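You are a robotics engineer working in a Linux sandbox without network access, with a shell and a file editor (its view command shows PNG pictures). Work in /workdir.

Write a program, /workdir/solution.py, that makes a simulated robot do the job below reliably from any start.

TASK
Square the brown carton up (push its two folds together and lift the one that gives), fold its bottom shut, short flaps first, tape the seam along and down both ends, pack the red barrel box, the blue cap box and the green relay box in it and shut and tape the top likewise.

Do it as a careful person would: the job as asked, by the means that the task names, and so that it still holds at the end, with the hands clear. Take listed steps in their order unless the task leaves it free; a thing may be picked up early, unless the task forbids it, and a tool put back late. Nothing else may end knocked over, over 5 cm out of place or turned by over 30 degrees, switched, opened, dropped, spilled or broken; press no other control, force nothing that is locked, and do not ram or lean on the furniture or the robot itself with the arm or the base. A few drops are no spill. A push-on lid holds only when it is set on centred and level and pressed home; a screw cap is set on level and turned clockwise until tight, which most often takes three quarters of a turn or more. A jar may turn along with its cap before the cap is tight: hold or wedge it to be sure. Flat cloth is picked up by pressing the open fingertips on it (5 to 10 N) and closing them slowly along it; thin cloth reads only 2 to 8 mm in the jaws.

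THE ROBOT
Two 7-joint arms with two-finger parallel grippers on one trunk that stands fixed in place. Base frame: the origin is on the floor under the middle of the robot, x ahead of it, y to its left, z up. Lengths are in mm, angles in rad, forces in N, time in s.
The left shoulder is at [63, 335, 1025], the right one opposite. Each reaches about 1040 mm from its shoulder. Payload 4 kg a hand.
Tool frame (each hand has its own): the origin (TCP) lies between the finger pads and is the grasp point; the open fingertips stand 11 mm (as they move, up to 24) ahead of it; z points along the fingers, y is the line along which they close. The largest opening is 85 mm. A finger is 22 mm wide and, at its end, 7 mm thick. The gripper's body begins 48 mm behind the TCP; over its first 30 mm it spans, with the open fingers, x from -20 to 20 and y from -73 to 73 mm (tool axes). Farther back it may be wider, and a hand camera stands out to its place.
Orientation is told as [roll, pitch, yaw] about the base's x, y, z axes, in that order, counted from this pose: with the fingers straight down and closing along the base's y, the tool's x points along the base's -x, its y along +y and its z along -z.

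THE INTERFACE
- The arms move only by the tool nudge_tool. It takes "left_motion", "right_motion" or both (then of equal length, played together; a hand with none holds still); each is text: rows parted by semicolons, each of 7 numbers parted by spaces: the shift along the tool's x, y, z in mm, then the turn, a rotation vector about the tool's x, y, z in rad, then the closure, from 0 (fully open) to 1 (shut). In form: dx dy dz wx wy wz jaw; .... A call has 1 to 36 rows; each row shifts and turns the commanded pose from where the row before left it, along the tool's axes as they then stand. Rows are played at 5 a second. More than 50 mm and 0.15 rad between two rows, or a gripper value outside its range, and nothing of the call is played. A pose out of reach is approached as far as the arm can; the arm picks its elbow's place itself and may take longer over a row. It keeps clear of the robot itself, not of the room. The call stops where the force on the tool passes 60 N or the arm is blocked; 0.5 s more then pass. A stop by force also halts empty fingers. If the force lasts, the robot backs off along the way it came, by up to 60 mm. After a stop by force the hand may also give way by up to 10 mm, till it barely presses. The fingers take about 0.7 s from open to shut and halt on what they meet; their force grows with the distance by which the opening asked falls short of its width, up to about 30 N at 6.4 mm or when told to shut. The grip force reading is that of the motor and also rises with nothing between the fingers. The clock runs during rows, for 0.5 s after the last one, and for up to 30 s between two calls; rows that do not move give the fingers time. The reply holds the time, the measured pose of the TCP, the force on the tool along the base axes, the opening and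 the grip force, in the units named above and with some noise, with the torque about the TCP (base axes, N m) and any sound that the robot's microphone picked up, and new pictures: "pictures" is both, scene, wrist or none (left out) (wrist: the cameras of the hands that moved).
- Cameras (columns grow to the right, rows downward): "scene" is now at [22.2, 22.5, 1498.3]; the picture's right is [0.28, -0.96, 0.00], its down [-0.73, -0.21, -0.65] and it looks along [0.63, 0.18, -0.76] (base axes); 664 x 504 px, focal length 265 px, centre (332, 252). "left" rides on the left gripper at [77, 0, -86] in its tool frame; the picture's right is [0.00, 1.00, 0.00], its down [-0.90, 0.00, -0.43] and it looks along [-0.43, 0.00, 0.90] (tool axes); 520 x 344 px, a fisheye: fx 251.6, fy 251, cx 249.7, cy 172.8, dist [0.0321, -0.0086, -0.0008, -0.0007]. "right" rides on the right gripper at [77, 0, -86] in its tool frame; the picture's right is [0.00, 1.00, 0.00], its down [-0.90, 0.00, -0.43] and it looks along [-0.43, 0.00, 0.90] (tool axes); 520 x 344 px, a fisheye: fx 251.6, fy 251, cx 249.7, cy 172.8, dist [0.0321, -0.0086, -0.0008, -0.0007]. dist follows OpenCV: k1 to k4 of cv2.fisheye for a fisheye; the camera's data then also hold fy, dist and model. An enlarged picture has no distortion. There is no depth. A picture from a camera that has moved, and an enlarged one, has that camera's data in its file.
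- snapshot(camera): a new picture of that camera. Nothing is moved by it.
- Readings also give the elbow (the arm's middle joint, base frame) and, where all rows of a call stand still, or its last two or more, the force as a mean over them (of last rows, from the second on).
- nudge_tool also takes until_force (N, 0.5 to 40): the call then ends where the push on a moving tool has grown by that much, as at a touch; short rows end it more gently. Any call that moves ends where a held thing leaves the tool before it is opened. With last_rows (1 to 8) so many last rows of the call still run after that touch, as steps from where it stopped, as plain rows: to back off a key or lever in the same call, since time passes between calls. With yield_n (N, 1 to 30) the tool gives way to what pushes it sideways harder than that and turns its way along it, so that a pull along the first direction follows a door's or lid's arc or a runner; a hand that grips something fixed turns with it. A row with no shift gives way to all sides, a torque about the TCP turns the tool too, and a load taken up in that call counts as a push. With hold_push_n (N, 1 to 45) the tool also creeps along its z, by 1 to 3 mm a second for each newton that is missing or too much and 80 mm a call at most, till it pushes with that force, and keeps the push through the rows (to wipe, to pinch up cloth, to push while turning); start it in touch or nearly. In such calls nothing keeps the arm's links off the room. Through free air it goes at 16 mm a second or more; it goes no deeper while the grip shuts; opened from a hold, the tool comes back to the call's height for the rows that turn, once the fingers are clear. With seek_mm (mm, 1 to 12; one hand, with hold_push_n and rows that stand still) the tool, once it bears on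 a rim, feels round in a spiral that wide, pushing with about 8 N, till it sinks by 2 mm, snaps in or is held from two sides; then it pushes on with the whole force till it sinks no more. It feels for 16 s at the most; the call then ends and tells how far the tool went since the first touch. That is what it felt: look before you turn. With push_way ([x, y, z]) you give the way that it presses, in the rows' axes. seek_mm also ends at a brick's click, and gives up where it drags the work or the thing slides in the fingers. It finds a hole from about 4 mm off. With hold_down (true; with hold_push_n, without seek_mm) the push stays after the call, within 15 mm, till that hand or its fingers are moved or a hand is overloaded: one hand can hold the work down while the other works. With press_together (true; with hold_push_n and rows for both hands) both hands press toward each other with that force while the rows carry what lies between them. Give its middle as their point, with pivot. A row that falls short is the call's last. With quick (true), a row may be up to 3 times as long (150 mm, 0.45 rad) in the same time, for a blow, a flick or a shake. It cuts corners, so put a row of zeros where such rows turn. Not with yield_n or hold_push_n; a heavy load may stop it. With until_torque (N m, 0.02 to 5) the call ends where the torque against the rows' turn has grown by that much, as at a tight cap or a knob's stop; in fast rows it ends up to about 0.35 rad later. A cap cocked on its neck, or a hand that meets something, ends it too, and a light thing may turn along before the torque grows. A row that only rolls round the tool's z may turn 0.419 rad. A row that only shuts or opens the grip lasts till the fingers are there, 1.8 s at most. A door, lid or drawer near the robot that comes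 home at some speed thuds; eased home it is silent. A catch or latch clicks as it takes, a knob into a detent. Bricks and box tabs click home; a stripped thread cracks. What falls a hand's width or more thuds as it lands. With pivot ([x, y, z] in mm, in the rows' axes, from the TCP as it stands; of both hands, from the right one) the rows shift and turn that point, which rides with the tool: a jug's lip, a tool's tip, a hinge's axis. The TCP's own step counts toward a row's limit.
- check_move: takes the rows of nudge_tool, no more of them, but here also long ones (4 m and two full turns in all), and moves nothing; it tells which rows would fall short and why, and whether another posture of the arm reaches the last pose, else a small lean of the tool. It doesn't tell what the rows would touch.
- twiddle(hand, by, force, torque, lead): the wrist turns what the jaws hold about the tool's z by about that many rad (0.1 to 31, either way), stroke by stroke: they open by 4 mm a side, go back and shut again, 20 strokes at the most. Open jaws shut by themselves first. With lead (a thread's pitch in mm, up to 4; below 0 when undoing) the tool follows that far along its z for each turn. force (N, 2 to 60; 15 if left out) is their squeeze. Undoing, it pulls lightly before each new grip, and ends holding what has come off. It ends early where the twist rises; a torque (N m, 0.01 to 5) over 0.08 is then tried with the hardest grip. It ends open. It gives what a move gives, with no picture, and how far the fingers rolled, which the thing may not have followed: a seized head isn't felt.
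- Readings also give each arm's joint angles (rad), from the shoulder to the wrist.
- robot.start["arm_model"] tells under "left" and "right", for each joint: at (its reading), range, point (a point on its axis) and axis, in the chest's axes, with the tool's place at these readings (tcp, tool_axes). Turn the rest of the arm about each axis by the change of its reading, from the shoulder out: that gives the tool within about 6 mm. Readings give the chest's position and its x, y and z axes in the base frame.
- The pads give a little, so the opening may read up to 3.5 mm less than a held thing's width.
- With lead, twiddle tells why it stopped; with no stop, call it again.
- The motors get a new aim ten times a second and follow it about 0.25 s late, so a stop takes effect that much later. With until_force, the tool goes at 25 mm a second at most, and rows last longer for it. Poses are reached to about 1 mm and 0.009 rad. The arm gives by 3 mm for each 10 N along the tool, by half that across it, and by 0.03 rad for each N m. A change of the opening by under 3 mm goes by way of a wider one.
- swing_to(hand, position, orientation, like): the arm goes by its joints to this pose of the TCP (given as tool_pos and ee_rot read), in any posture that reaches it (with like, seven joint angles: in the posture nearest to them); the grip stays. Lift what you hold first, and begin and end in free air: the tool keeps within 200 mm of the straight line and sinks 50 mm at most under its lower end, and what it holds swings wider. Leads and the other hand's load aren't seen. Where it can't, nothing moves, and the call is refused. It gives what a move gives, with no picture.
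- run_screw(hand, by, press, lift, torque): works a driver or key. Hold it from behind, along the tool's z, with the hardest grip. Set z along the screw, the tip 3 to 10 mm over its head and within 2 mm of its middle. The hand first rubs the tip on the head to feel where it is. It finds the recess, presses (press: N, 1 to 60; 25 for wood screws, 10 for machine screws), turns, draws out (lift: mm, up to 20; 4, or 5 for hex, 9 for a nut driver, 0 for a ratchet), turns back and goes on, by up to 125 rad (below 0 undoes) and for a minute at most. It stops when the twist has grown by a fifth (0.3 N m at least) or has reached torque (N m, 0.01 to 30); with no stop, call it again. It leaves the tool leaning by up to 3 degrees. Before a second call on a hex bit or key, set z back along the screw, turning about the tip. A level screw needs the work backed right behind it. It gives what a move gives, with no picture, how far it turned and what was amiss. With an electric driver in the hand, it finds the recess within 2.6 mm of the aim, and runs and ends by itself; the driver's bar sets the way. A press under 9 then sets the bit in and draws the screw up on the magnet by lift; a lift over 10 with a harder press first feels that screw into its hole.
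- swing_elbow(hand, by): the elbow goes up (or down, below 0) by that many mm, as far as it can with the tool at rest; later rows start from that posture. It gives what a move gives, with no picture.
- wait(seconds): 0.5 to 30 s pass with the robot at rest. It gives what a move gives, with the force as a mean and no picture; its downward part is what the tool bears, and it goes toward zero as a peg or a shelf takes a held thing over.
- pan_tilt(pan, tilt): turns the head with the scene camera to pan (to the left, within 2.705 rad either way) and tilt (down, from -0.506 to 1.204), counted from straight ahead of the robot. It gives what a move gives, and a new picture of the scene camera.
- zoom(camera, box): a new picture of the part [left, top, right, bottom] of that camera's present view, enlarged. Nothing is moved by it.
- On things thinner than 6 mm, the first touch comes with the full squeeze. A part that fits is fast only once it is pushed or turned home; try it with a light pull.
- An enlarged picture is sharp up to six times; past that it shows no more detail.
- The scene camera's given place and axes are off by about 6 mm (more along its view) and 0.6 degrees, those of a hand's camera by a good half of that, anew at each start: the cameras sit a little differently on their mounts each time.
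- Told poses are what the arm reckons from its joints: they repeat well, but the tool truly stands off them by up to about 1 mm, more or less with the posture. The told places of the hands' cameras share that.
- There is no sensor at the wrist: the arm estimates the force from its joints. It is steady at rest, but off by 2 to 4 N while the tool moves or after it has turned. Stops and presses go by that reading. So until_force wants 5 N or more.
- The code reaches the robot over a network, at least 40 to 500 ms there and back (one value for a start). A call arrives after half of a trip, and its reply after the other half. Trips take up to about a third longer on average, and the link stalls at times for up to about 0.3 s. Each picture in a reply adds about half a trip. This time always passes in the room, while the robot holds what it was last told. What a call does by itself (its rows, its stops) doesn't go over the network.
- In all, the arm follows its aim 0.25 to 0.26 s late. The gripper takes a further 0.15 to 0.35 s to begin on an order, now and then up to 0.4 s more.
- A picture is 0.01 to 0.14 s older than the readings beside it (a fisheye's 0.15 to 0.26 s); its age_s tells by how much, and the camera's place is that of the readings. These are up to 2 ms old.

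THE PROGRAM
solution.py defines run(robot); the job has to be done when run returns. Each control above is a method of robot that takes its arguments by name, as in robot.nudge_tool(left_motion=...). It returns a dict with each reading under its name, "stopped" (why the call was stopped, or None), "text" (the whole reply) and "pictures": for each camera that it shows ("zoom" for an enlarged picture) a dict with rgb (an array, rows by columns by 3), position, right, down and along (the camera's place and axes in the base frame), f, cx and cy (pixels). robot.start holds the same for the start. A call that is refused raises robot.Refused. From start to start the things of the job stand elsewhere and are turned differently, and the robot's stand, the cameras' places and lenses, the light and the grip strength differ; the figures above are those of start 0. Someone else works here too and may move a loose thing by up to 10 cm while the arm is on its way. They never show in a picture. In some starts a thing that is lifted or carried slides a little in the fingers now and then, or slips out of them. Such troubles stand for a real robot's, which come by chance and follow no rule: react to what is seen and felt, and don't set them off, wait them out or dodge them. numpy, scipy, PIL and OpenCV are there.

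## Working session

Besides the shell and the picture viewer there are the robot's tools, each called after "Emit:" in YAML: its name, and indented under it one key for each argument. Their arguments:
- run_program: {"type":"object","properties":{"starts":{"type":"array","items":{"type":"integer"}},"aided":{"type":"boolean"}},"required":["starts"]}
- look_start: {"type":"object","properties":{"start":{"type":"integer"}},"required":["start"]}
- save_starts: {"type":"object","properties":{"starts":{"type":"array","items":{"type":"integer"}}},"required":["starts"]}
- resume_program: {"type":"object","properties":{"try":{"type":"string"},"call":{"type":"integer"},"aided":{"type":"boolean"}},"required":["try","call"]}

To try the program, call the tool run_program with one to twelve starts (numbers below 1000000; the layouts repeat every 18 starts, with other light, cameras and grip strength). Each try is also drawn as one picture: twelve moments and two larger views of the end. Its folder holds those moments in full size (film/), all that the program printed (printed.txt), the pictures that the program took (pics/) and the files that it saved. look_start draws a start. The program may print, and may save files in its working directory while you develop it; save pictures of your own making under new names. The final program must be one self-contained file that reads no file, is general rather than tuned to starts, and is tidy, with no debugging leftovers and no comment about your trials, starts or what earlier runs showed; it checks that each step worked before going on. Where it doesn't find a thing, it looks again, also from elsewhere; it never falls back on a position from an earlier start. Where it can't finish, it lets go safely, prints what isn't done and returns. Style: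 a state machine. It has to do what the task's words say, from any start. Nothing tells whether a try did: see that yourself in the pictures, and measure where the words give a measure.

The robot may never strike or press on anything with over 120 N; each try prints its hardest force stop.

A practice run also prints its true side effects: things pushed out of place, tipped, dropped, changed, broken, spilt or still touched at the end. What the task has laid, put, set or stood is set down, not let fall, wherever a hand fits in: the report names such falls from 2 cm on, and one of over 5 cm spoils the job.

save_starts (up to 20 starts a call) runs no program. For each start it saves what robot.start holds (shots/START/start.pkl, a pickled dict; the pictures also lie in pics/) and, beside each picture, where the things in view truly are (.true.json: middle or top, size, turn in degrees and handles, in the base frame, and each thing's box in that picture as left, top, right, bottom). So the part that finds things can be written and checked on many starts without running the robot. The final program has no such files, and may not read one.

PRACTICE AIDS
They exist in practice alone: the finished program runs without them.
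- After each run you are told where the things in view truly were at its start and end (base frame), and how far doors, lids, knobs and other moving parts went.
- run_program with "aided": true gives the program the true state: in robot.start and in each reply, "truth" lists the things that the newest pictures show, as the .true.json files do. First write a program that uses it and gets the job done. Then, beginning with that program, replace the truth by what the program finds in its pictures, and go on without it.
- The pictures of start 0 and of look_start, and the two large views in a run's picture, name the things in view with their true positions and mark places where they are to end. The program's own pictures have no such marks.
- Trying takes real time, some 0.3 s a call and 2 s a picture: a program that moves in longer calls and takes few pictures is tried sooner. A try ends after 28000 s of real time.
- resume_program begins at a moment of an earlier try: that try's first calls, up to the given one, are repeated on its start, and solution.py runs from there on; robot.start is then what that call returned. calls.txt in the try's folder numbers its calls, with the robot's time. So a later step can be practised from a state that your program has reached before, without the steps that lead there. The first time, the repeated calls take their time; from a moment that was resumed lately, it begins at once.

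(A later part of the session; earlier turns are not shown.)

```bash
cd /workdir && cat src/e_job.py | head -520
```

```text
def squeeze_pose(hand, centre, frame, half, roll, slant=48):
    """Both fingertips on the wall that lies half from the centre, on the hand's side."""
    inward, back = -SIDE[hand] * LEFT, turn(LEFT, roll) @ UP
    R = frame @ axes(inward * cosd(slant) - back * sind(slant), -back)
    return tips_at(centre - frame @ inward * half, R, .18, edge=-1)


def on_flap(carton, kind, hand, angle, gap=0):
    """Shut fingertips on the outside of the upper flap on the hand's side."""
    if kind == 'short':
        hinge, lean, radius = vec(HALF_LENGTH, 0, SHORT_HINGE), .06, 48
    else:
        hinge = vec(0, HALF_WIDTH, LONG_HINGE)
        lean, radius = np.interp(angle, (0, 60), (.2, .58)), np.interp(angle, (45, 90), (57, 45))
    inward = -unit(hinge * (1, 1, 0))
    R = axes(inward * lean - UP, -inward)
    along, normal = UP * cosd(angle) + inward * sind(angle), UP * sind(angle) - inward * cosd(angle)
    tip = hinge + radius * along + (SKIN + 11 * abs(normal @ R[:, 0]) + gap) * normal
    mirror = turn(UP, 0 if hand == 'left' else 180)
    return tips_at(carton.point(*mirror @ tip), carton.frame() @ mirror @ R, SHUT)


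def gun_pose(roller, frame):
    """The hand that holds the gun so turned, with its roller at this place."""
    return Pose(roller + frame @ (GUN_GRIP - GUN_ROLLER), frame @ GUN_HAND, SHUT)


def gun_raising(gun, end):
    """The hand's way from the lying gun to the fraction end of upright.

    Held level, the gun would turn in the fingers, so its roller rests on the table at first.
    """
    first, last = gun.point(GUN_ROLLER), vec(min(gun.place[0], 540), -265, 0)
    path = []
    for t in np.arange(0, end + .01, .05):
        frame = blend(gun.frame(), turn(UP, -15) @ GUN_UPRIGHT, t)
        roller, level = first + (last - first) * t, min(frame[2, 2], 1)
        roller[2] = TABLE - 1 + 27 * level + ROLLER_RADIUS * np.sqrt(1 - level ** 2)
        path.append(gun_pose(roller + UP * (150 * max(0, t - LIFT_OFF) + 3 * (t == 0)), frame))
    return path


class Job:
    """The state machine: each state does one step, checks it and returns the next state."""

    MOST_VISITS = 7  # to a state, between two finished steps
    MOST_SETBACKS = 5  # in a row

    def __init__(self, robot):
        self.rig = Rig(robot)
        self.eyes = Eyes(self.rig)
        self.to_do = ['square the carton', 'fold the bottom shut', 'tape the bottom',
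                      *(f'pack the {colour} box' for colour in BOXES), 'fold the top shut', 'tape the top']
        self.visits = collections.Counter()
        self.interrupted = None  # the state that met the last trouble
        self.carton = self.before_tumble = self.gun = self.gun_home = None
        self.turning_spot = self.taping_spot = self.packing_spot = None
        self.loose, self.packed = [], []
        self.hub = None  # how the gun looked in the hand when it was taken

    def run(self, state):
        setbacks = 0
        while state and setbacks < self.MOST_SETBACKS and self.visits[state] < self.MOST_VISITS:
            working = state != self.recover
            self.visits[state] += working
            try:
                state = state()
                setbacks *= not working
            except Trouble as trouble:
                print(f'{state.__name__}: {trouble}')
                if working:
                    self.interrupted = state
                state, setbacks = self.recover, setbacks + 1
        if state:
            self.give_up()

    def done(self, step):
        if step in self.to_do:
            self.to_do.remove(step)
            self.visits.clear()

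    def upper_side(self):
        return 'top' if self.packed else 'bottom'

    def recover(self):
        """Free the hands after a trouble, and choose the state to go on from."""
        self.back_off()
        if self.rig.held['right']:
            return self.lay_gun_down
        if self.rig.held['left']:
            return self.pack_box
        return {self.square: self.check_stance, self.turn_over: self.check_stance,
                self.tape: self.inspect_tape, self.lay_gun_down: self.inspect_tape,
                self.flip_gun: self.fetch_gun, self.pack_box: self.take_box,
                self.look_inside: self.take_box}.get(self.interrupted, self.interrupted)

    def give_up(self):
        """Put down what the hands hold, take them clear, and tell what is not done."""
        steps = [self.back_off, self.rig.held['right'] and self.lay_gun_down,
                 self.rig.held['left'] and self.put_box_back, self.park]
        for step in filter(None, steps):
            try:
                step()
            except Trouble as trouble:
                print(f'{step.__name__}: {trouble}')
        print('Not done:', ', '.join(self.to_do or ['put the tape gun back']))

    # Moves that several states share.

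    def back_off(self):
        """Open the empty hands a little, and draw them away from what they may bear on."""
        rig = self.rig
        low = {h: rig.measured(h, min(rig.aim[h].jaw, .5)) for h in HANDS
               if not rig.held[h] and rig.aim[h].p[2] < TABLE + 260}
        rig.move({h: [pose, rig.within_reach(h, pose.moved(-30 * pose.R[:, 2]))] for h, pose in low.items()}, step=6)

    def park(self):
        """Take the hands up and out of the camera's view."""
        rig = self.rig
        for hand in HANDS:
            aim = rig.aim[hand]
            home = Pose(vec(430, 350 * SIDE[hand], TABLE + 350), axes(-UP, AHEAD), SHUT if rig.held[hand] else .5)
            if aim.p[2] < TABLE + 220:
                rig.go(hand, rig.within_reach(hand, aim.moved(UP * (TABLE + 240 - aim.p[2]))))
            if np.linalg.norm(aim.p - home.p) > 10:
                rig.swing(hand, home)

    def look(self, *free):
        """Find the carton anew, with the hands out of the way."""
        self.park()
        self.carton = self.eyes.find(self.carton, free=free)
        return self.carton

    def hover(self, pose_of):
        """Bring both hands over the carton, and see that it is still there."""
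        for hand in HANDS:
            self.rig.swing(hand, pose_of(hand).moved(60 * UP))
        self.rig.both(lambda h: [self.rig.within_reach(h, pose_of(h))])
        self.eyes.confirm(self.carton)

    def steer(self, pose, *goals):
        """Pinch a flap with each hand, and lead the carton over the table through the goals."""
        rig, first = self.rig, self.carton
        self.hover(lambda h: pose(h, first, 45, .25))
        rig.both(lambda h: [pose(h, first, 0, .25)], guard=15)
        rig.both(lambda h: [pose(h, first, 0, SHUT)])
        if not all(1.5 < rig.width(hand) < 9 for hand in HANDS):
            raise Trouble('a hand has missed its flap')
        for last in goals:
            rig.both(lambda h: [pose(h, first.toward(last, t), 2, SHUT) for t in np.linspace(0, 1, 13)], step=15)
            first = self.carton = last
            if last is not goals[-1]:
                rig.wait(CREASE_TIME)
        rig.both(lambda h: [pose(h, first, 0, SHUT), pose(h, first, 0, .5)])
        rig.both(lambda h: [rig.within_reach(h, pose(h, first, height, .5)) for height in (45, 90)])

    def carry(self, last, angle=0):
        """Come to the carton from both sides, and set it down elsewhere, tumbled by an angle."""
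        first = self.carton
        roll = (510 - first.place[0]) / (9 if angle else 5.5) - angle / 2
        frame, (_, half, height) = turn(UP, first.heading()), first.extent()
        self.hover(lambda h: squeeze_pose(h, first.place + 170 * UP, frame, half + 50, roll + angle / 2, 60))
        self.rig.both(lambda h: [squeeze_pose(h, first.place + height * UP, frame, half + gap, roll)
                                 for gap in (35, 15)])
        self.tumble(last, roll, angle)

    def tumble(self, last, roll, angle):
        """Squeeze the carton between the hands, roll them on by an angle, and set it down."""
        rig, first = self.rig, self.carton
        half = first.extent()[1]

        def pose(hand, t, lift, gap):
            frame = turn(UP, first.heading() * (1 - t) + wrap(last.yaw, 90) * t)
            height = first.extent() @ np.abs(turn(LEFT, angle * t) @ UP)
            centre = first.place + (last.place - first.place) * t + UP * (height + lift)
            return squeeze_pose(hand, centre, frame, half + gap, roll + angle * t)

        rig.both(lambda h: [pose(h, 0, 0, -6)], step=5)
        if rig.lag('left')[1] - rig.lag('right')[1] < 5:
            raise Trouble('the carton is not between the hands')
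        self.before_tumble, self.carton = first, last
        rig.both(lambda h: [pose(h, t, 12 if angle else 3, -6) for t in np.linspace(0, 1, 16)], step=15)
        rig.both(lambda h: [pose(h, 1, -2, -6)], step=3)
        rig.both(lambda h: [pose(h, 1, 0, 25)], step=5)
        over, frame = last.place + 230 * UP, turn(UP, wrap(last.yaw, 90))
        rig.both(lambda h: [squeeze_pose(h, over, frame, half + 50, roll + angle / 2, 60)])

    def pick(self, hand, thing, grasp, widths):
        """Close a hand on a thing that lies on the table, and check that it is between the fingers."""
        rig = self.rig
        rig.swing(hand, grasp.moved(200 * UP), swivel=30 * (hand == 'right'))
        rig.go(hand, rig.within_reach(hand, grasp.moved(55 * UP)))
        self.eyes.confirm(thing)
        rig.go(hand, grasp, guard=15)
        rig.go(hand, grasp.gripping(SHUT))
        if not widths[0] < rig.width(hand) < widths[1]:
            rig.go(hand, grasp)
            raise Trouble(f'the {thing.name} is not well between the fingers')
        rig.held[hand] = rig.width(hand)

    def put(self, hand, *path, jaw):
        """Slide what a hand holds along a path close over the table, and let it go."""
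        self.rig.go(hand, *(pose.gripping(SHUT) for pose in path), step=12)
        self.rig.held[hand] = None
        self.rig.go(hand, path[-1].gripping(jaw))

    # Squaring the carton.

    def survey(self):
        """Find the things, calibrate the camera and choose where to work."""
        rig, eyes = self.rig, self.eyes
        self.park()
        flat = self.carton = eyes.search(Carton('lying', TABLE * UP, 90, shear=88))
        sightings = []
        for across, height in ((-50, 60), (55, 60), (-45, 260)):
            for hand in HANDS:
                behind = flat.place + flat.frame() @ vec(120 * SIDE[hand] - 75, across, 0)
                ray = eyes.scene['position'] - behind
                rig.swing(hand, tips_at(behind + ray * height / ray[2], axes(-UP, -ray), SHUT))
            sightings += filter(None, map(eyes.sight_tips, HANDS))
        eyes.calibrate(sightings)
        self.before_tumble = self.look()
        self.gun = self.gun_home = eyes.search(Gun(TABLE * UP, 0))
        eyes.note_drawings()
        self.loose = sorted((eyes.search(Box(colour, TABLE * UP, 0)) for colour in BOXES), key=lambda b: b.place[0])
        front, right = eyes.table_edge() + 125, self.gun.place[1]
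        self.turning_spot = vec(max(front, 508), right + 378, TABLE)
        self.taping_spot = vec(front, max(right + 285, -85), TABLE)
        self.packing_spot = vec(max(front, 450), max(right + 285, -115), TABLE)
        return self.lay_out

    def lay_out(self):
        """Slide the flat carton to where both hands have room at its folds."""
        rig, flat = self.rig, self.look()
        goal = flat._replace(place=self.turning_spot, yaw=90)
        if distance(flat, goal) < 10 and abs(flat.yaw - goal.yaw) < 3:
            return self.square

        def pose(hand, t, height):
            carton = flat.toward(goal, t)
            tip = carton.place + carton.frame() @ vec(150 * SIDE[hand] - 75, 0, height - SIDE[hand])
            return tips_at(tip, carton.frame() @ axes(-UP, SIDE[hand] * AHEAD), .35)

        self.hover(lambda h: pose(h, 0, 50))
        rig.both(lambda h: [pose(h, 0, 4)], step=6)
        rig.both(lambda h: [pose(h, t, 4) for t in np.linspace(0, 1, 6)], step=12)
        self.carton = goal
        return self.lay_out

    def square(self):
        """Push the folds together, lift the one that gives, and stand the tube bottom up."""
        rig, flat = self.rig, self.look('shear')
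        place, frame = flat.place, turn(UP, flat.heading())
        opened, roll = 90 - flat.shear if flat.shear < 80 else 2, (510 - place[0]) / 9 - 45
        if opened == 2 and np.linalg.norm(place - self.turning_spot) > 25:
            return self.lay_out

        def at_fold(hand, angle, push=0):
            if hand == 'right':
                tip = vec(-12, push - FOLD - SHORT_WALL * cosd(angle) - 2 * SKIN * sind(angle),
                          SHORT_WALL * sind(angle) - 4.2 - np.clip(angle - 40, 0, 22))
                return tips_at(place + frame @ tip, frame @ turn(AHEAD, -4) @ axes(-UP, -LEFT), .35, edge=-1)
            lean = np.interp(angle, (60, 75, 88), (5, 15, 28))
            tip = vec(0, FOLD + 2 * SKIN * sind(angle) - push, 1 + 22 * sind(lean))
            return tips_at(place + frame @ tip, frame @ turn(AHEAD, -lean) @ axes(-UP, LEFT), .35, edge=-1)

        def at_wall(hand, height, gap, *slope):
            return squeeze_pose(hand, place + (HALF_WIDTH + height) * UP, frame, HALF_LENGTH + SKIN + gap, *slope)

        def at_left_wall(angle, gap=1):
            return at_wall('left', -48, 0, roll).moved(frame @ turn(AHEAD, 90 - angle) @ vec(0, gap, 48))

        self.hover(lambda h: at_fold(h, opened, -10).moved(50 * UP))
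        rig.both(lambda h: [at_fold(h, opened, -10)], guard=15)
        if opened == 2:
            rig.both(lambda h: [at_fold(h, 2, 28).moved(-1.5 * UP)], step=5)
        arc = ((5, 28), (9, 28), (14, 20), (20, 10), (30, 5), (45, 2), (60, 0), (75, 0), (88, 0))
        rig.both(lambda h: [at_fold(h, *point) for point in arc if point[0] > opened], step=8)
        if not self.eyes.measure([flat._replace(shear=2)]):
            rig.both(lambda h: [at_fold(h, angle, -5) for angle, _ in arc[::-1]], step=8)
            raise Trouble('the carton has not opened')
        self.carton = flat._replace(shear=40)
        rig.wait(CREASE_TIME)
        # Half open, the tube stands by itself while the left hand moves up its wall.
        rig.both(lambda h: [at_fold(h, angle) for angle in (75, 60, 46)], step=8)
        rig.go('left', at_fold('left', 46, -8).moved(15 * UP), at_fold('left', 46, -8).moved(170 * UP))
        rig.swing('left', at_left_wall(46, 30).moved(130 * UP))
        rig.go('left', at_left_wall(46, 30), at_left_wall(46), step=12)
        angles = (53, 60, 68, 75, 82, 88)
        rig.move({'left': [at_left_wall(a) for a in angles], 'right': [at_fold('right', a) for a in angles]}, step=8)
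        down_the_wall = (35, 1, roll + 57, 70), (10, 1, roll + 45), (0, 0, roll)
        rig.go('right', *(at_wall('right', *spot) for spot in down_the_wall), step=10)
        self.tumble(Carton('inverted', self.turning_spot, 90, shear=25), roll, 90)
        return self.check_stance

    def check_stance(self):
        """See on which side the carton has come to rest, and go on from there."""
        self.park()
        self.carton = self.before_tumble = self.eyes.find(self.carton, self.before_tumble, free=('shear',))
        return {'lying': self.square, 'on end': self.turn_over, 'upright': self.turn_to_pack,
                'inverted': self.turn_over if self.carton.long > 45 else self.true_up}[self.carton.stance]

    def true_up(self):
        """Pinch both short flaps and shear the tube past square, so that it stays square."""
        seen, goal = self.look('shear'), Carton('inverted', self.turning_spot, 90)
        if abs(seen.shear) < 3 + self.visits[self.true_up] and abs(seen.yaw - goal.yaw) < 10:
            self.done('square the carton')
            return self.fold_short

        def pose(hand, carton, height, jaw):
            across, lean = -carton.frame() @ carton.across(), 25 if hand == 'left' else 0
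            point = carton.point(SIDE[hand] * HALF_LENGTH, 0, SHORT_HINGE + 62 + height)
            return Pose(point, axes(across * sind(lean) - UP * cosd(lean), across), jaw)

        past = goal._replace(yaw=70, shear=-46) if seen.shear > 0 else goal._replace(shear=-2 * seen.shear)
        self.steer(pose, past, goal)
        return self.true_up

    # Folding the flaps.

    def fold_short(self):
        """Fold the short flaps well past shut, so that they spring back to about level."""
        rig, carton = self.rig, self.look('shear')
        end = 130 if self.packed else 153
        self.hover(lambda h: on_flap(carton, 'short', h, 0, 20).moved(50 * UP))
        rig.both(lambda h: [on_flap(carton, 'short', h, 0, 20)], guard=15)
        rig.both(lambda h: [on_flap(carton, 'short', h, a) for a in np.linspace(0, end, 14)], touch=25)
        self.release_flaps('short', end)
        # Lying flaps catch more light than the inside of the carton between them.
        spots = np.array([[self.carton.point(x + dx, y, SHORT_HINGE + 4) for dx in (-12, 0, 12) for y in (-35, -25)]
                          for x in (-75, 0, 75)])
        left, inside, right = np.median(self.eyes.view_of([self.carton]).colours_at(spots)[..., 0], axis=1)
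        if not self.carton.short or min(left, right) < 1.4 * inside:
            raise Trouble('the short flaps are not folded')
        return self.turn_to_tape

    def release_flaps(self, kind, angle):
        """Let two folded flaps take a set, and let them go."""
        rig, carton = self.rig, self.carton
        rig.wait(CREASE_TIME)
        rig.both(lambda h: [on_flap(carton, kind, h, a) for a in np.linspace(.8 * angle, angle / 2, 5)])
        rig.both(lambda h: [rig.aim[h].moved(80 * UP)])
        self.park()
        self.carton = self.eyes.find(carton._replace(**{kind: SET * angle}), carton, free=('long',))

    def taping_pose(self):
        """The carton with its seam turned so that the right arm reaches both ends."""
        yaw = ((512 if self.packed else 532) - self.taping_spot[0]) / 6.1
        return self.carton._replace(place=self.taping_spot, yaw=yaw, shear=0)

    def stands_to_tape(self):
        goal = self.taping_pose()
        return distance(self.carton, goal) < 12 and abs(self.carton.yaw - goal.yaw) < 4

    def turn_by_flaps(self, goal):
        def pose(hand, carton, height, jaw):
            point = carton.point(60 * SIDE[hand] - 15, HALF_WIDTH * SIDE[hand], LONG_HINGE + 62 + height)
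            return Pose(point, carton.frame() @ axes(-UP, AHEAD), jaw)

        self.look('shear')
        self.steer(pose, goal)

    def turn_to_tape(self):
        self.turn_by_flaps(self.taping_pose())
        return self.fold_long

    def fold_long(self):
        """Fold the long flaps down on the short ones."""
        rig, carton = self.rig, self.look('shear', 'long')

        def pose(hand, angle, gap=0):
            return on_flap(carton, 'long', hand, angle, gap)

        if distance(carton, self.taping_pose()) > 30 and carton.long < 10:
            return self.turn_to_tape
        self.hover(lambda h: pose(h, 0, 20).moved(50 * UP))
        rig.go('right', pose('right', 0, 20))
        if self.packed:
            # Over the boxes the short flaps take too little set, and would jam the long ones.
            # The left hand holds them down, and the carton still, until one long flap lies on them.
            tip = carton.place + carton.frame() @ vec(0, 31, FLOOR + self.packed[-1].size()[2] - 8)
            hold = tips_at(tip, carton.frame() @ axes(-UP, LEFT), .75)
            rig.go('left', pose('left', 0, 20).moved(65 * UP), hold.moved(180 * UP), hold.moved(70 * UP))
            rig.go('left', hold, touch=20)
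            rig.go('right', *(pose('right', a) for a in np.linspace(0, 60, 9)), step=4, guard=40)
            rig.go('left', hold.moved(180 * UP), pose('left', 0, 20).moved(65 * UP), step=15)
            rig.go('right', *(pose('right', a, (60 - a) / 4) for a in np.linspace(60, 90, 5)), step=12)
        rig.go('left', pose('left', 0, 20))
        hands = HANDS[:1] if self.packed else HANDS
        rig.move({h: [pose(h, a, -a / 18) for a in np.linspace(0, 90, 12)] for h in hands}, step=5, guard=28)
        self.release_flaps('long', 90)
        if self.carton.long < 35:
            raise Trouble('the long flaps are not folded')
        self.done(f'fold the {self.upper_side()} shut')
        return self.take_gun

    # Taping.

    def gun_is_home(self):
        self.gun = self.eyes.find(self.gun, self.gun._replace(roll=180 - self.gun.roll))
        return distance(self.gun, self.gun_home) < 30 and abs(wrap(self.gun.yaw - self.gun_home.yaw)) < 12

    def fetch_gun(self):
        """Slide a gun that has been moved or dropped back to its place."""
        self.park()
        if self.gun_is_home():
            return self.flip_gun if self.gun.roll else self.take_gun if self.to_do else None
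        gun, home = self.gun, self.gun_home
        angle = np.clip(wrap(home.yaw - gun.yaw), -100, 100)
        facing = AHEAD if abs(wrap(gun.yaw + angle / 2)) < 80 else -AHEAD

        def pose(place, yaw, lift):
            grip = gun._replace(place=place, yaw=yaw).point(GUN_GRIP - 13 * AHEAD)
            return Pose(vec(*grip[:2], TABLE + 31 + lift), turn(UP, yaw) @ axes(-UP, facing), .4)

        self.pick('right', gun, pose(gun.place, gun.yaw, 0), GUN_WIDTHS)
        self.put('right', pose(gun.place, gun.yaw, 2),
                 *(pose(home.place, gun.yaw + a, 2) for a in np.linspace(0, angle, 7)), jaw=.4)
        self.gun = gun._replace(place=home.place, yaw=gun.yaw + angle)
        return self.fetch_gun

    def flip_gun(self):
        """Stand an upside-down gun on its roller, turn it round and lay it hub up.

        The end of its handle swivels between the fingers.
        """
        gun, length = self.gun, (GUN_ROLLER - GUN_HEEL)[0]

        def pose(foot, yaw, pitch):
            lean = np.interp(pitch, (0, 50, 130, 180), (0, -40, 40, 0))
            R = turn(UP, yaw) @ turn(LEFT, lean) @ axes(-UP, AHEAD)
            height = GUN_HALF_WIDTH * abs(cosd(pitch)) + (length + ROLLER_RADIUS) * sind(pitch)
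            return Pose(foot + turn(UP, yaw) @ vec(-length * cosd(pitch), 0, height) - 9 * R[:, 2], R, .4)

        first, yaw = vec(*gun.point(GUN_HEEL + length * AHEAD)[:2], TABLE), wrap(gun.yaw)
        foot = vec(660, gun.place[1] + 25, TABLE)
        self.pick('right', gun, pose(first, yaw, -2.3), GUN_WIDTHS)
        self.put('right', pose(first, yaw, 2), *(pose(foot, yaw, a) for a in np.linspace(2, 90, 12)),
                 *(pose(foot + 15 * UP, a, 90) for a in np.linspace(yaw, -155, 3)),
                 *(pose(foot, -155, a) for a in np.linspace(90, 180, 10)), jaw=.4)
        return self.fetch_gun

    def take_gun(self):
        """Grip the gun's handle, and raise it with its roller down."""
        self.look('shear', 'long')
        if not self.stands_to_tape():
            self.carry(self.taping_pose())
            return self.take_gun
        if not self.gun_is_home() or self.gun.roll:
            return self.fetch_gun
        path = gun_raising(self.gun, 1)
        self.pick('right', self.gun, path[0].gripping(.4), GUN_WIDTHS)
        self.hub = self.eyes.hub()
        self.rig.go('right', *path, step=12)
        return self.tape

    def check_gun(self):
        if np.sum(self.eyes.hub() != self.hub) > .25 * np.sum(self.hub):
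            raise Trouble('the tape gun has slid in the fingers')

    def tape(self):
        """Roll tape up the far end, along the seam and down the near end, and cut it there."""
        rig, carton, frame = self.rig, self.carton, self.carton.frame()
        wall = HALF_LENGTH + SKIN + ROLLER_RADIUS

        def at(x, z, lean, y=0):
            return gun_pose(carton.top(x, y, z), frame @ turn(LEFT, lean) @ GUN_UPRIGHT)

        def roll(*points, step=5):
            rig.go('right', *(at(*point) for point in points), step=step, guard=38)

        # The left hand holds the flaps down and the carton still, first ahead of the gun, then behind it.
        both_flaps = tips_at(carton.top(-85, 0, -10), frame @ axes(vec(.35, 0, -1), AHEAD), .3, edge=-1)
        far_half = tips_at(carton.top(75, 20, -10), axes(vec(-.12, -.5, -.85), frame @ AHEAD), SHUT)
        self.check_gun()
        self.eyes.confirm(carton)
        rig.swing('left', both_flaps.moved(140 * UP))
        rig.go('left', both_flaps.moved(70 * UP))
        rig.go('left', both_flaps, step=8)
        for point in ((50, 50, 0, -170), (wall, 45, 10), (wall + 12, 10, 20), (wall + 4, -37, 40)):
            rig.go('right', at(*point), step=15)
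            self.check_gun()
        roll((wall - 9, -40, 42), (wall - 13, 2, 45), step=4)
        roll((wall + 2, 0, 40), (wall + 2, 12, 15), (118, 18, 0), (103, 18, -8))
        self.check_gun()
        roll((103, 6, -8), (10, 6, -8), (10, 11, -8))
        rig.go('left', both_flaps.moved(40 * UP), both_flaps.moved(frame @ vec(0, 90, 50)),
               far_half.moved(frame @ vec(-100, 70, 50)), step=15)
        roll((10, 6, -8), (-60, 6, -8))
        rig.go('left', far_half.moved(frame @ vec(0, 40, 45)), far_half.moved(20 * UP), far_half, step=12)
        roll((-104, 6, -8), (-106, 17, -8))
        self.check_gun()
        roll((-120, 15, -50), (-wall - 4, 5, -72), (-wall - 4, -6, -72))
        roll((9 - wall, -13, -72), (13 - wall, -41, -72), step=4)
        rig.heard.clear()
        for lean in (-50, -45, -41, -37, -33):
            rig.go('right', at(6 - wall, -38, lean))
            if 'snap' in rig.heard and 'rip' not in rig.heard:
                break
            rig.heard.clear()
        rig.go('right', at(-wall - 15, -38, lean), step=15)
        rig.go('left', far_half.moved(60 * UP), step=15)
        return self.lay_gun_down

    def lay_gun_down(self):
        """Take the gun off the carton and lay it in its place, feeling for the table in case it has slid."""
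        rig, carton = self.rig, self.carton
        frame = rig.aim['right'].R @ GUN_HAND.T
        roller = rig.aim['right'].p + frame @ (GUN_ROLLER - GUN_GRIP - 20 * AHEAD)
        beside = carton.frame() @ LEFT * min(0, (carton.place - roller) @ carton.frame() @ LEFT - 150)
        if beside.any():
            clear = gun_pose(roller, blend(frame, GUN_UPRIGHT, .5))
            rig.go('right', clear, clear.moved(beside + 30 * UP), step=15)
        path = gun_raising(self.gun_home, LIFT_OFF)[::-1]
        rig.go('right', path[0].moved(120 * UP), step=15)
        rig.go('right', path[0], touch=8)
        slid = (rig.aim['right'].p - path[0].p)[2] / sind(90 * LIFT_OFF)
        self.gun = self.gun_home
```

```bash
cd /workdir && sed -n 520,650p src/e_job.py; cat src/a_base.py src/b_rig.py
```

```text
        self.gun = self.gun_home
        self.put('right', *(pose.moved(-slid * pose.R @ GUN_HAND.T @ AHEAD) for pose in path), jaw=.4)
        return self.inspect_tape

    def inspect_tape(self):
        """See that tape covers the seam and runs down both ends; else tape again."""
        carton, end = self.look('shear', 'long'), HALF_LENGTH + SKIN
        view, across = self.eyes.view_of([carton]), carton.frame() @ LEFT
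        faintest = min(view.contrast(carton.top(-100, 0, 0), carton.top(100, 0, 0), across),
                       view.contrast(carton.top(-end, 0, -15), carton.top(-end, 0, -48), across))
        if faintest > TAPE_CONTRAST:
            behind = Pose(carton.top(end, 0, 45), carton.frame() @ axes(vec(0, .4, -1), AHEAD), .5)
            self.rig.swing('right', behind.moved(50 * UP))
            self.rig.go('right', self.rig.within_reach('right', behind))
            view = self.eyes.from_hand('right')
            faintest = view.contrast(carton.top(end, 0, -15), carton.top(end, 0, -48), across)
        if faintest <= TAPE_CONTRAST:
            print(f'inspect_tape: the {self.upper_side()} is not wholly taped')
            return self.take_gun
        self.carton = carton._replace(short=90, long=90)
        self.done(f'tape the {self.upper_side()}')
        return self.fetch_gun if self.packed else self.turn_over

    # Packing.

    def turn_over(self):
        """Give the carton a quarter turn toward standing on its taped bottom."""
        carton = self.before_tumble = self.look()
        if abs(carton.place[0] - self.turning_spot[0]) > 55:
            self.carry(carton._replace(place=self.turning_spot, yaw=0))
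        else:
            self.carry(Carton('on end' if carton.stance == 'inverted' else 'upright', self.turning_spot, 0), -90)
        return self.check_stance

    def turn_to_pack(self):
        self.turn_by_flaps(Carton('upright', self.packing_spot, 90))
        return self.take_box

    def in_carton(self, y, z, jaw):
        """The hand with a box so far to the left of the carton's middle and above its floor."""
        frame = turn(UP, self.carton.yaw - 90)
        point = self.carton.place + frame @ vec(0, y, FLOOR + BOX_GRIP + z)
        return Pose(point, frame @ turn(AHEAD, y / 9) @ BOX_HAND, jaw)

    def take_box(self):
        """Pick up the next box, or first draw it to where the hand has room and reach."""
        rig, carton = self.rig, self.look('shear')
        if np.linalg.norm(carton.place - self.packing_spot) > 30 or abs(carton.yaw - 90) > 10:
            return self.turn_to_pack
        if not self.loose:
            return self.fold_short
        try:
            box = self.loose[0] = self.eyes.find(*self.loose[0].on_each_side())
        except Trouble:
            return self.look_inside
        grasp = box.grasp()
        cramped = np.all(np.abs(box.place - carton.place)[:2] < (HALF_WIDTH + 90, HALF_LENGTH + 90))
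        if cramped or rig.arms['left'].stretch(grasp.moved(20 * UP)) > 720:
            way = unit(vec(450, carton.place[1] + 400, TABLE) - box.place)
            grasp = Pose(grasp.p + 3 * UP, turn(np.cross(UP, way), 20) @ axes(-UP, grasp.R[:, 0]), grasp.jaw)
            self.pick('left', box, grasp, BOX_WIDTHS)
            self.put('left', grasp.moved(5 * UP), grasp.moved(70 * way + 5 * UP), grasp.moved(70 * way), jaw=grasp.jaw)
            self.loose[0] = box._replace(place=box.place + 70 * way)
            return self.take_box
        self.pick('left', box, grasp, BOX_WIDTHS)
        return self.pack_box

    def look_inside(self):
        """Look in the carton for a box that is not on the table, and take it up again."""
        rig, box = self.rig, self.loose[0]
        rig.swing('left', self.in_carton(0, 200, .3).moved(-30 * AHEAD))
        view, floor = self.eyes.from_hand('left'), self.carton.place + FLOOR * UP
        view.clear = view.draw(self.carton.solids(view.eye)[:1])
        if np.sum(view.mask(box.colour)) < 200 * view.scale(floor) ** 2:
            print(f'look_inside: the {box.name} is not to be seen')
            return self.take_box
        box = view.fit_near(floor + 20 * UP, 140, box._replace(place=floor).on_each_side())
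        if view.misfit(box) < 2 * self.eyes.WORST_FIT and abs(wrap(box.yaw, 180)) < 35 and self.visits[self.look_inside] < 3:
            y = (box.place - floor) @ self.carton.frame() @ AHEAD
            self.pick('left', box, self.in_carton(y, 0, .25), BOX_WIDTHS)
            return self.pack_box
        return self.count_packed()

    def pack_box(self):
        """Set the box down in the carton: the first on the right, the next on the left, the last between."""
        rig, y = self.rig, (-44, 44, 0)[len(self.packed)]
        over = self.in_carton(0, 185, SHUT)
        raised = rig.aim['left'].moved(UP * (over.p - rig.aim['left'].p)[2])
        rig.go('left', rig.within_reach('left', raised), over.moved(260 * LEFT), step=20)
        self.carton = self.eyes.find(self.carton)
        rig.go('left', self.in_carton(0, 185, SHUT), step=20)
        rig.go('left', self.in_carton(.8 * y, 120, SHUT), guard=12)
        rig.go('left', self.in_carton(y, 60, SHUT), guard=12)
        rig.go('left', self.in_carton(y, -1, SHUT), touch=12)
        if (rig.aim['left'].p - self.in_carton(y, 0, SHUT).p)[2] > 22 and self.visits[self.pack_box] < 3:
            print('pack_box: another box is in the way')
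            self.put_box_back()
            return self.make_room
        self.put('left', rig.aim['left'].moved(UP), jaw=.33)
        rig.go('left', rig.aim['left'].moved(36 * UP), self.in_carton(0, 70, .33), self.in_carton(0, 200, .33), step=15)
        return self.count_packed()

    def count_packed(self):
        self.packed.append(self.loose.pop(0))
        self.done(f'pack the {self.packed[-1].name}')
        return self.make_room if len(self.packed) == 2 else self.take_box

    def make_room(self):
        """Part the boxes with opening fingers, which does not push the carton away."""
        rig = self.rig
        self.look()
        rig.swing('left', self.in_carton(0, 200, .95))
        rig.go('left', self.in_carton(0, 70, .95), step=15)
        if not rig.go('left', self.in_carton(0, 4, .95), touch=20):
            rig.go('left', *(self.in_carton(0, reach_of_tips(jaw) - 20, jaw) for jaw in np.linspace(.8, 0, 9)))
            rig.go('left', self.in_carton(0, 0, .33))
        rig.go('left', self.in_carton(0, 200, .33), step=20)
        return self.take_box

    def put_box_back(self):
        rig, grasp = self.rig, self.loose[0].grasp()
        self.park()
        rig.swing('left', grasp.gripping(SHUT).moved(80 * UP))
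        rig.go('left', grasp.gripping(SHUT), touch=8)
        self.put('left', rig.aim['left'], jaw=grasp.jaw)
"""Square a flat carton, tape its bottom, pack three boxes and tape its top.

The job is a state machine (class Job). Rig moves the arms, and Eyes finds
things by fitting their outlines to the pictures. Lengths are in mm and, but
for joint readings, angles are in degrees.
"""
import collections
import itertools
import re
from typing import NamedTuple

import cv2
import numpy as np
from scipy.optimize import least_squares, minimize
from scipy.spatial.transform import Rotation

HANDS = ('left', 'right')
SIDE = {'left': 1, 'right': -1}
TABLE = 740.0
SHUT = 1.0

# The carton, from the middle of its tube to the mid-planes of its panels.
HALF_LENGTH, HALF_WIDTH = 111.6, 76.6
SHORT_HINGE, LONG_HINGE = 44.0, 48.0
FOLD, SHORT_WALL = 110.0, 150.0
FLAP = 76.0
SKIN = 1.6
FLOOR = 7.2  # the height of the shut bottom, inside
CREASE_TIME = 12  # seconds for which a fold is held so that it takes a set
SET = .6  # the share of a fold that then stays
TAPE_CONTRAST = .08

BOXES = {'red': (128, 45, 30), 'green': (76, 46, 33), 'blue': (86, 45, 36)}


def vec(*values):
    return np.array(values, float)


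def sind(angle):
    return np.sin(np.radians(angle))


def cosd(angle):
    return np.cos(np.radians(angle))


def unit(v):
    return np.asarray(v, float) / np.linalg.norm(v)


def wrap(angle, period=360):
    return (angle + period / 2) % period - period / 2


def distance(thing, other):
    return np.linalg.norm(thing.place - other.place)


def turn(axis, angle):
    return Rotation.from_rotvec(np.radians(angle) * axis).as_matrix()


def blend(first, last, t):
    """The orientation that lies the fraction t of the way between two."""
    between = Rotation.from_matrix(last @ first.T).as_rotvec()
    return Rotation.from_rotvec(between * t).as_matrix() @ first


def axes(z, x):
    """The orientation with this z axis and its x axis nearest to x."""
    z = unit(z)
    x = unit(x - z * (x @ z))
    return np.column_stack([x, np.cross(z, x), z])


AHEAD, LEFT, UP = np.eye(3)
NEUTRAL = axes(-UP, -AHEAD)

# The tape gun, in axes that have x toward its roller and z up as it lies.
GUN_ROLLER = vec(141.5, -50.5, 0)
GUN_ROLL = vec(37, 7.5, 0)
GUN_GRIP = vec(-47, -17, 4)
GUN_HEEL = vec(-128, -17, 0)
GUN_PLATE = vec((-38, 27, -28), (65, 20, -28), (146, -58, -28), (-38, -28, -28))
GUN_HALF_WIDTH = 29.0
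ROLLER_RADIUS, ROLL_RADIUS = 12.0, 55.0
GUN_HAND = turn(LEFT, 18) @ axes(-UP, AHEAD)
GUN_UPRIGHT = np.column_stack([-UP, AHEAD, -LEFT])
GUN_WIDTHS = (18, 25)
LIFT_OFF = .7  # how far the gun is raised when its roller leaves the table

BOX_GRIP = 30.0
BOX_HAND = turn(LEFT, -10) @ axes(-UP, AHEAD)
BOX_WIDTHS = (25, 51)


class Trouble(Exception):
    """A step did not work."""


class Pose(NamedTuple):
    """A hand's grasp point, orientation and closure."""
    p: np.ndarray
    R: np.ndarray
    jaw: float

    def moved(self, shift):
        return self._replace(p=self.p + shift)

    def gripping(self, jaw):
        return self._replace(jaw=jaw)


def reach_of_tips(jaw):
    """How far the fingertips stand ahead of the grasp point."""
    return np.interp(jaw, (0, .18, .35, .6, 1), (11, 16.3, 20, 23, 24))


def tips_at(point, R, jaw, edge=0):
    """The pose with the fingertips, or their edge toward tool x, at a point."""
    return Pose(point - R @ vec(11 * edge, 0, reach_of_tips(jaw)), R, jaw)


class Arm:
    """The kinematics of one arm, to foresee the postures of a move."""

    UPPER, FORE, HAND = 421.0, 314.3, 309.5

    def __init__(self, hand, start):
        model, chest = start['arm_model'][hand], vec(*start['chest position'])
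        self.side = SIDE[hand]
        self.at = np.array(model['at'])
        self.limits = np.array(model['range']).T
        self.points = np.array(model['point']) + chest
        self.axes = np.array([unit(a) for a in model['axis']])
        self.tcp = np.array(model['tcp']) + chest
        self.R = Rotation.from_matrix(np.array(model['tool_axes']).T).as_matrix()
        self.shoulder = chest + vec(60, 335 * self.side, 0)

    def forward(self, q):
        """The tool's place and orientation, and the joints' points and axes."""
        steps = Rotation.from_rotvec(self.axes * (q - self.at)[:, None]).as_matrix()
        R, shift, points, directions = np.eye(3), np.zeros(3), [], []
        for point, axis, step in zip(self.points, self.axes, steps):
            points.append(R @ point + shift)
            directions.append(R @ axis)
            shift = shift + R @ (point - step @ point)
            R = R @ step
        return R @ self.tcp + shift, R @ self.R, np.array(points), np.array(directions)

    def follow(self, q, pose):
        """The joints after the least move to a pose; None if it is out of reach."""
        for _ in range(30):
            p, R, points, directions = self.forward(q)
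            error = np.r_[(pose.p - p) / 300, Rotation.from_matrix(pose.R @ R.T).as_rotvec()]
            size = np.linalg.norm(error)
            if size < 1e-3:
                break
            J = np.vstack([np.cross(directions, p - points).T / 300, directions.T])
            step = np.linalg.solve(J @ J.T + 1e-3 * np.eye(6), error * min(1, .3 / size))
            q = np.clip(q + J.T @ step, *self.limits)
        return q if size < .02 else None

    def swivel(self, q):
        """How far the elbow leans outward from its highest place."""
        points = self.forward(q)[2]
        along = unit(points[5] - points[1])
        up, elbow = unit(UP - along * along[2]), points[3] - points[1]
        return np.degrees(np.arctan2(self.side * np.cross(up, along) @ elbow, up @ elbow))

    def stretch(self, pose):
        """The distance from the shoulder to the wrist."""
        return np.linalg.norm(pose.p - self.HAND * pose.R[:, 2] - self.shoulder)

    def posture(self, pose, swivel=0):
        """The joints for a pose with the elbow leaning so far outward."""
        wrist = pose.p - self.HAND * pose.R[:, 2] - self.shoulder
        along, span = unit(wrist), np.clip(np.linalg.norm(wrist), 244, 733)
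        foot = (self.UPPER ** 2 - self.FORE ** 2 + span ** 2) / (2 * span)
        out = turn(along, -self.side * swivel) @ unit(UP - along * along[2])
        elbow = foot * along + np.sqrt(self.UPPER ** 2 - foot ** 2) * out
        R, q = np.eye(3), []
        for link in (elbow, wrist - elbow):
            x, y, z = R.T @ unit(link)
            sign = 1 if q or x > 0 else -1
            q += [np.arctan2(sign * y, sign * x), sign * np.arccos(z)]
            R = R @ Rotation.from_euler('ZY', q[-2:]).as_matrix()
        q += list(Rotation.from_matrix(R.T @ pose.R @ turn(UP, 180)).as_euler('ZYZ'))
        return np.array(q) * (-self.side, 1, self.side, 1, self.side, 1, self.side)


class Rig:
    """Moves the hands along paths given in the base frame."""

    ROWS = 36

    def __init__(self, robot):
        self.robot = robot
        self.reply = dict(robot.start)
        self.arms = {h: Arm(h, robot.start) for h in HANDS}
        self.aim = {h: self.measured(h, np.clip(1 - self.width(h) / 85, 0, 1)) for h in HANDS}
        self.held = {h: None for h in HANDS}  # the width of what a hand carries
        self.heard = []

    def call(self, control, **arguments):
        try:
            reply = getattr(self.robot, control)(**arguments)
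        except self.robot.Refused as refusal:
            raise Trouble(f'{control} was refused: {refusal}') from refusal
        self.reply.update(reply)
        for line in reply['text'].splitlines():
            if line.startswith('heard:'):
                self.heard += line[6:].replace(',', ' ').split()
        return reply

    def measured(self, hand, jaw=None):
        R = Rotation.from_euler('xyz', self.reply[hand + '_ee_rot']).as_matrix() @ NEUTRAL
        return Pose(vec(*self.reply[hand + '_tool_pos']), R, self.aim[hand].jaw if jaw is None else jaw)

    def joints(self, hand):
        return vec(*self.reply[hand + '_joint angles'])

    def width(self, hand):
        return self.reply[hand + '_width']

    def force(self, hand):
        return vec(*self.reply[hand + '_wrist_force'])

    def lag(self, hand):
        """How far the hand stands from where it was sent."""
        return self.measured(hand).p - self.aim[hand].p

    def wait(self, seconds):
        self.call('wait', seconds=seconds)

    def within_reach(self, hand, pose):
        """The pose, drawn toward the shoulder as far as is needed."""
        arm = self.arms[hand]
        while arm.stretch(pose) > 722:
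            pose = pose.moved(2 * unit((arm.shoulder - pose.p) * (1, 1, 0)))
        return pose

    def swing(self, hand, pose, swivel=0):
        """Go by the joints through free air, and end with the elbow high."""
        arm, pose = self.arms[hand], self.within_reach(hand, pose)
        orientation = Rotation.from_matrix(pose.R @ NEUTRAL).as_euler('xyz')
        reply = self.call('swing_to', hand=hand, position=pose.p.tolist(),
                          orientation=orientation.tolist(),
                          like=arm.posture(pose, swivel).tolist())
        if reply['stopped']:
            self.aim = {h: self.measured(h) for h in HANDS}
            raise Trouble(reply['stopped'])
        self.aim[hand] = pose.gripping(self.aim[hand].jaw)
        if pose.jaw != self.aim[hand].jaw:
            self.go(hand, pose)

    def go(self, hand, *poses, **options):
        return self.move({hand: poses}, **options)

    def both(self, path_of, **options):
        """Move the hands together, each along path_of(hand)."""
        return self.move({h: path_of(h) for h in HANDS}, **options)

    def move(self, paths, step=30, touch=None, guard=None):
        """Pass through the poses at step mm a row.

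        A push of touch newtons ends the move and gives True; one of guard newtons is a trouble.
        """
        rows = self.subdivide(paths, step)
        options = {'until_force': touch or guard} if touch or guard else {}
        while any(rows.values()):
            count = min(self.foresee(h, r) for h, r in rows.items())
            motions = {h + '_motion': self.text(self.aim[h], r[:count]) for h, r in rows.items()}
            stopped = self.call('nudge_tool', **motions, **options)['stopped']
            if stopped:
                count = self.row_of(stopped)
                self.aim = {h: self.measured(h, rows[h][count - 1].jaw if h in rows else None)
                            for h in HANDS}
                self.check_loads()
                if 'left the tool' not in stopped:
                    if touch is None:
                        raise Trouble(stopped)
                    return True
                # Fingertips that only pressed on something have come off it.
                rows = self.subdivide({h: r[count - 1:] for h, r in rows.items()}, step + 1)
                continue
            self.aim.update({h: r[count - 1] for h, r in rows.items()})
            self.check_loads()
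            rows = {h: r[count:] for h, r in rows.items()}
            for hand in paths:
                if np.linalg.norm(self.lag(hand)) > 12 + np.linalg.norm(self.force(hand)):
                    raise Trouble(f'the {hand} hand fell short of its pose')
                if rows[hand] and self.arms[hand].swivel(self.joints(hand)) > 11:
                    self.call('swing_elbow', hand=hand, by=150)
        return False

    def check_loads(self):
        for hand, width in self.held.items():
            if width is not None and self.width(hand) < width / 2:
                self.held[hand] = None
                raise Trouble(f'the load slipped out of the {hand} hand')

    def subdivide(self, paths, step):
        """Cut paths of equal length into rows short enough to be played."""
        rows, last = {h: [] for h in paths}, dict(self.aim)
        for poses in zip(*paths.values()):
            goal = dict(zip(paths, poses))
            count = 1 + int(max(
                max(np.linalg.norm(b.p - last[h].p) / step,
                    Rotation.from_matrix(last[h].R.T @ b.R).magnitude() / .14)
                for h, b in goal.items()))
            for h, b in goal.items():
                a = last[h]
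                rows[h] += [Pose(a.p + (b.p - a.p) * t, blend(a.R, b.R, t), b.jaw)
                            for t in np.arange(1, count + 1) / count]
            last = goal
        return rows

    def foresee(self, hand, poses):
        """How many rows a hand can play before its elbow has to be raised."""
        arm, q = self.arms[hand], self.joints(hand)
        if arm.stretch(poses[0]) > 738:
            raise Trouble(f'a pose is out of reach of the {hand} arm')
        most = 60 if hand == 'right' and self.held[hand] else max(18, arm.swivel(q) + 6)
        for k, pose in enumerate(poses[:self.ROWS]):
            q = arm.follow(q, pose)
            if q is None or arm.swivel(q) > most:
                return max(k, 1)
        return min(len(poses), self.ROWS)

    @staticmethod
    def text(last, poses):
        rows = []
        for pose in poses:
            shift = last.R.T @ (pose.p - last.p)
            twist = Rotation.from_matrix(last.R.T @ pose.R).as_rotvec()
            rows.append(' '.join(f'{v:.5f}' for v in (*shift, *twist, pose.jaw)))
            last = pose
        return ';'.join(rows)

    @staticmethod
    def row_of(stopped):
        found = re.search(r'row (\d+)', stopped)
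        return int(found.group(1)) if found else 1
```

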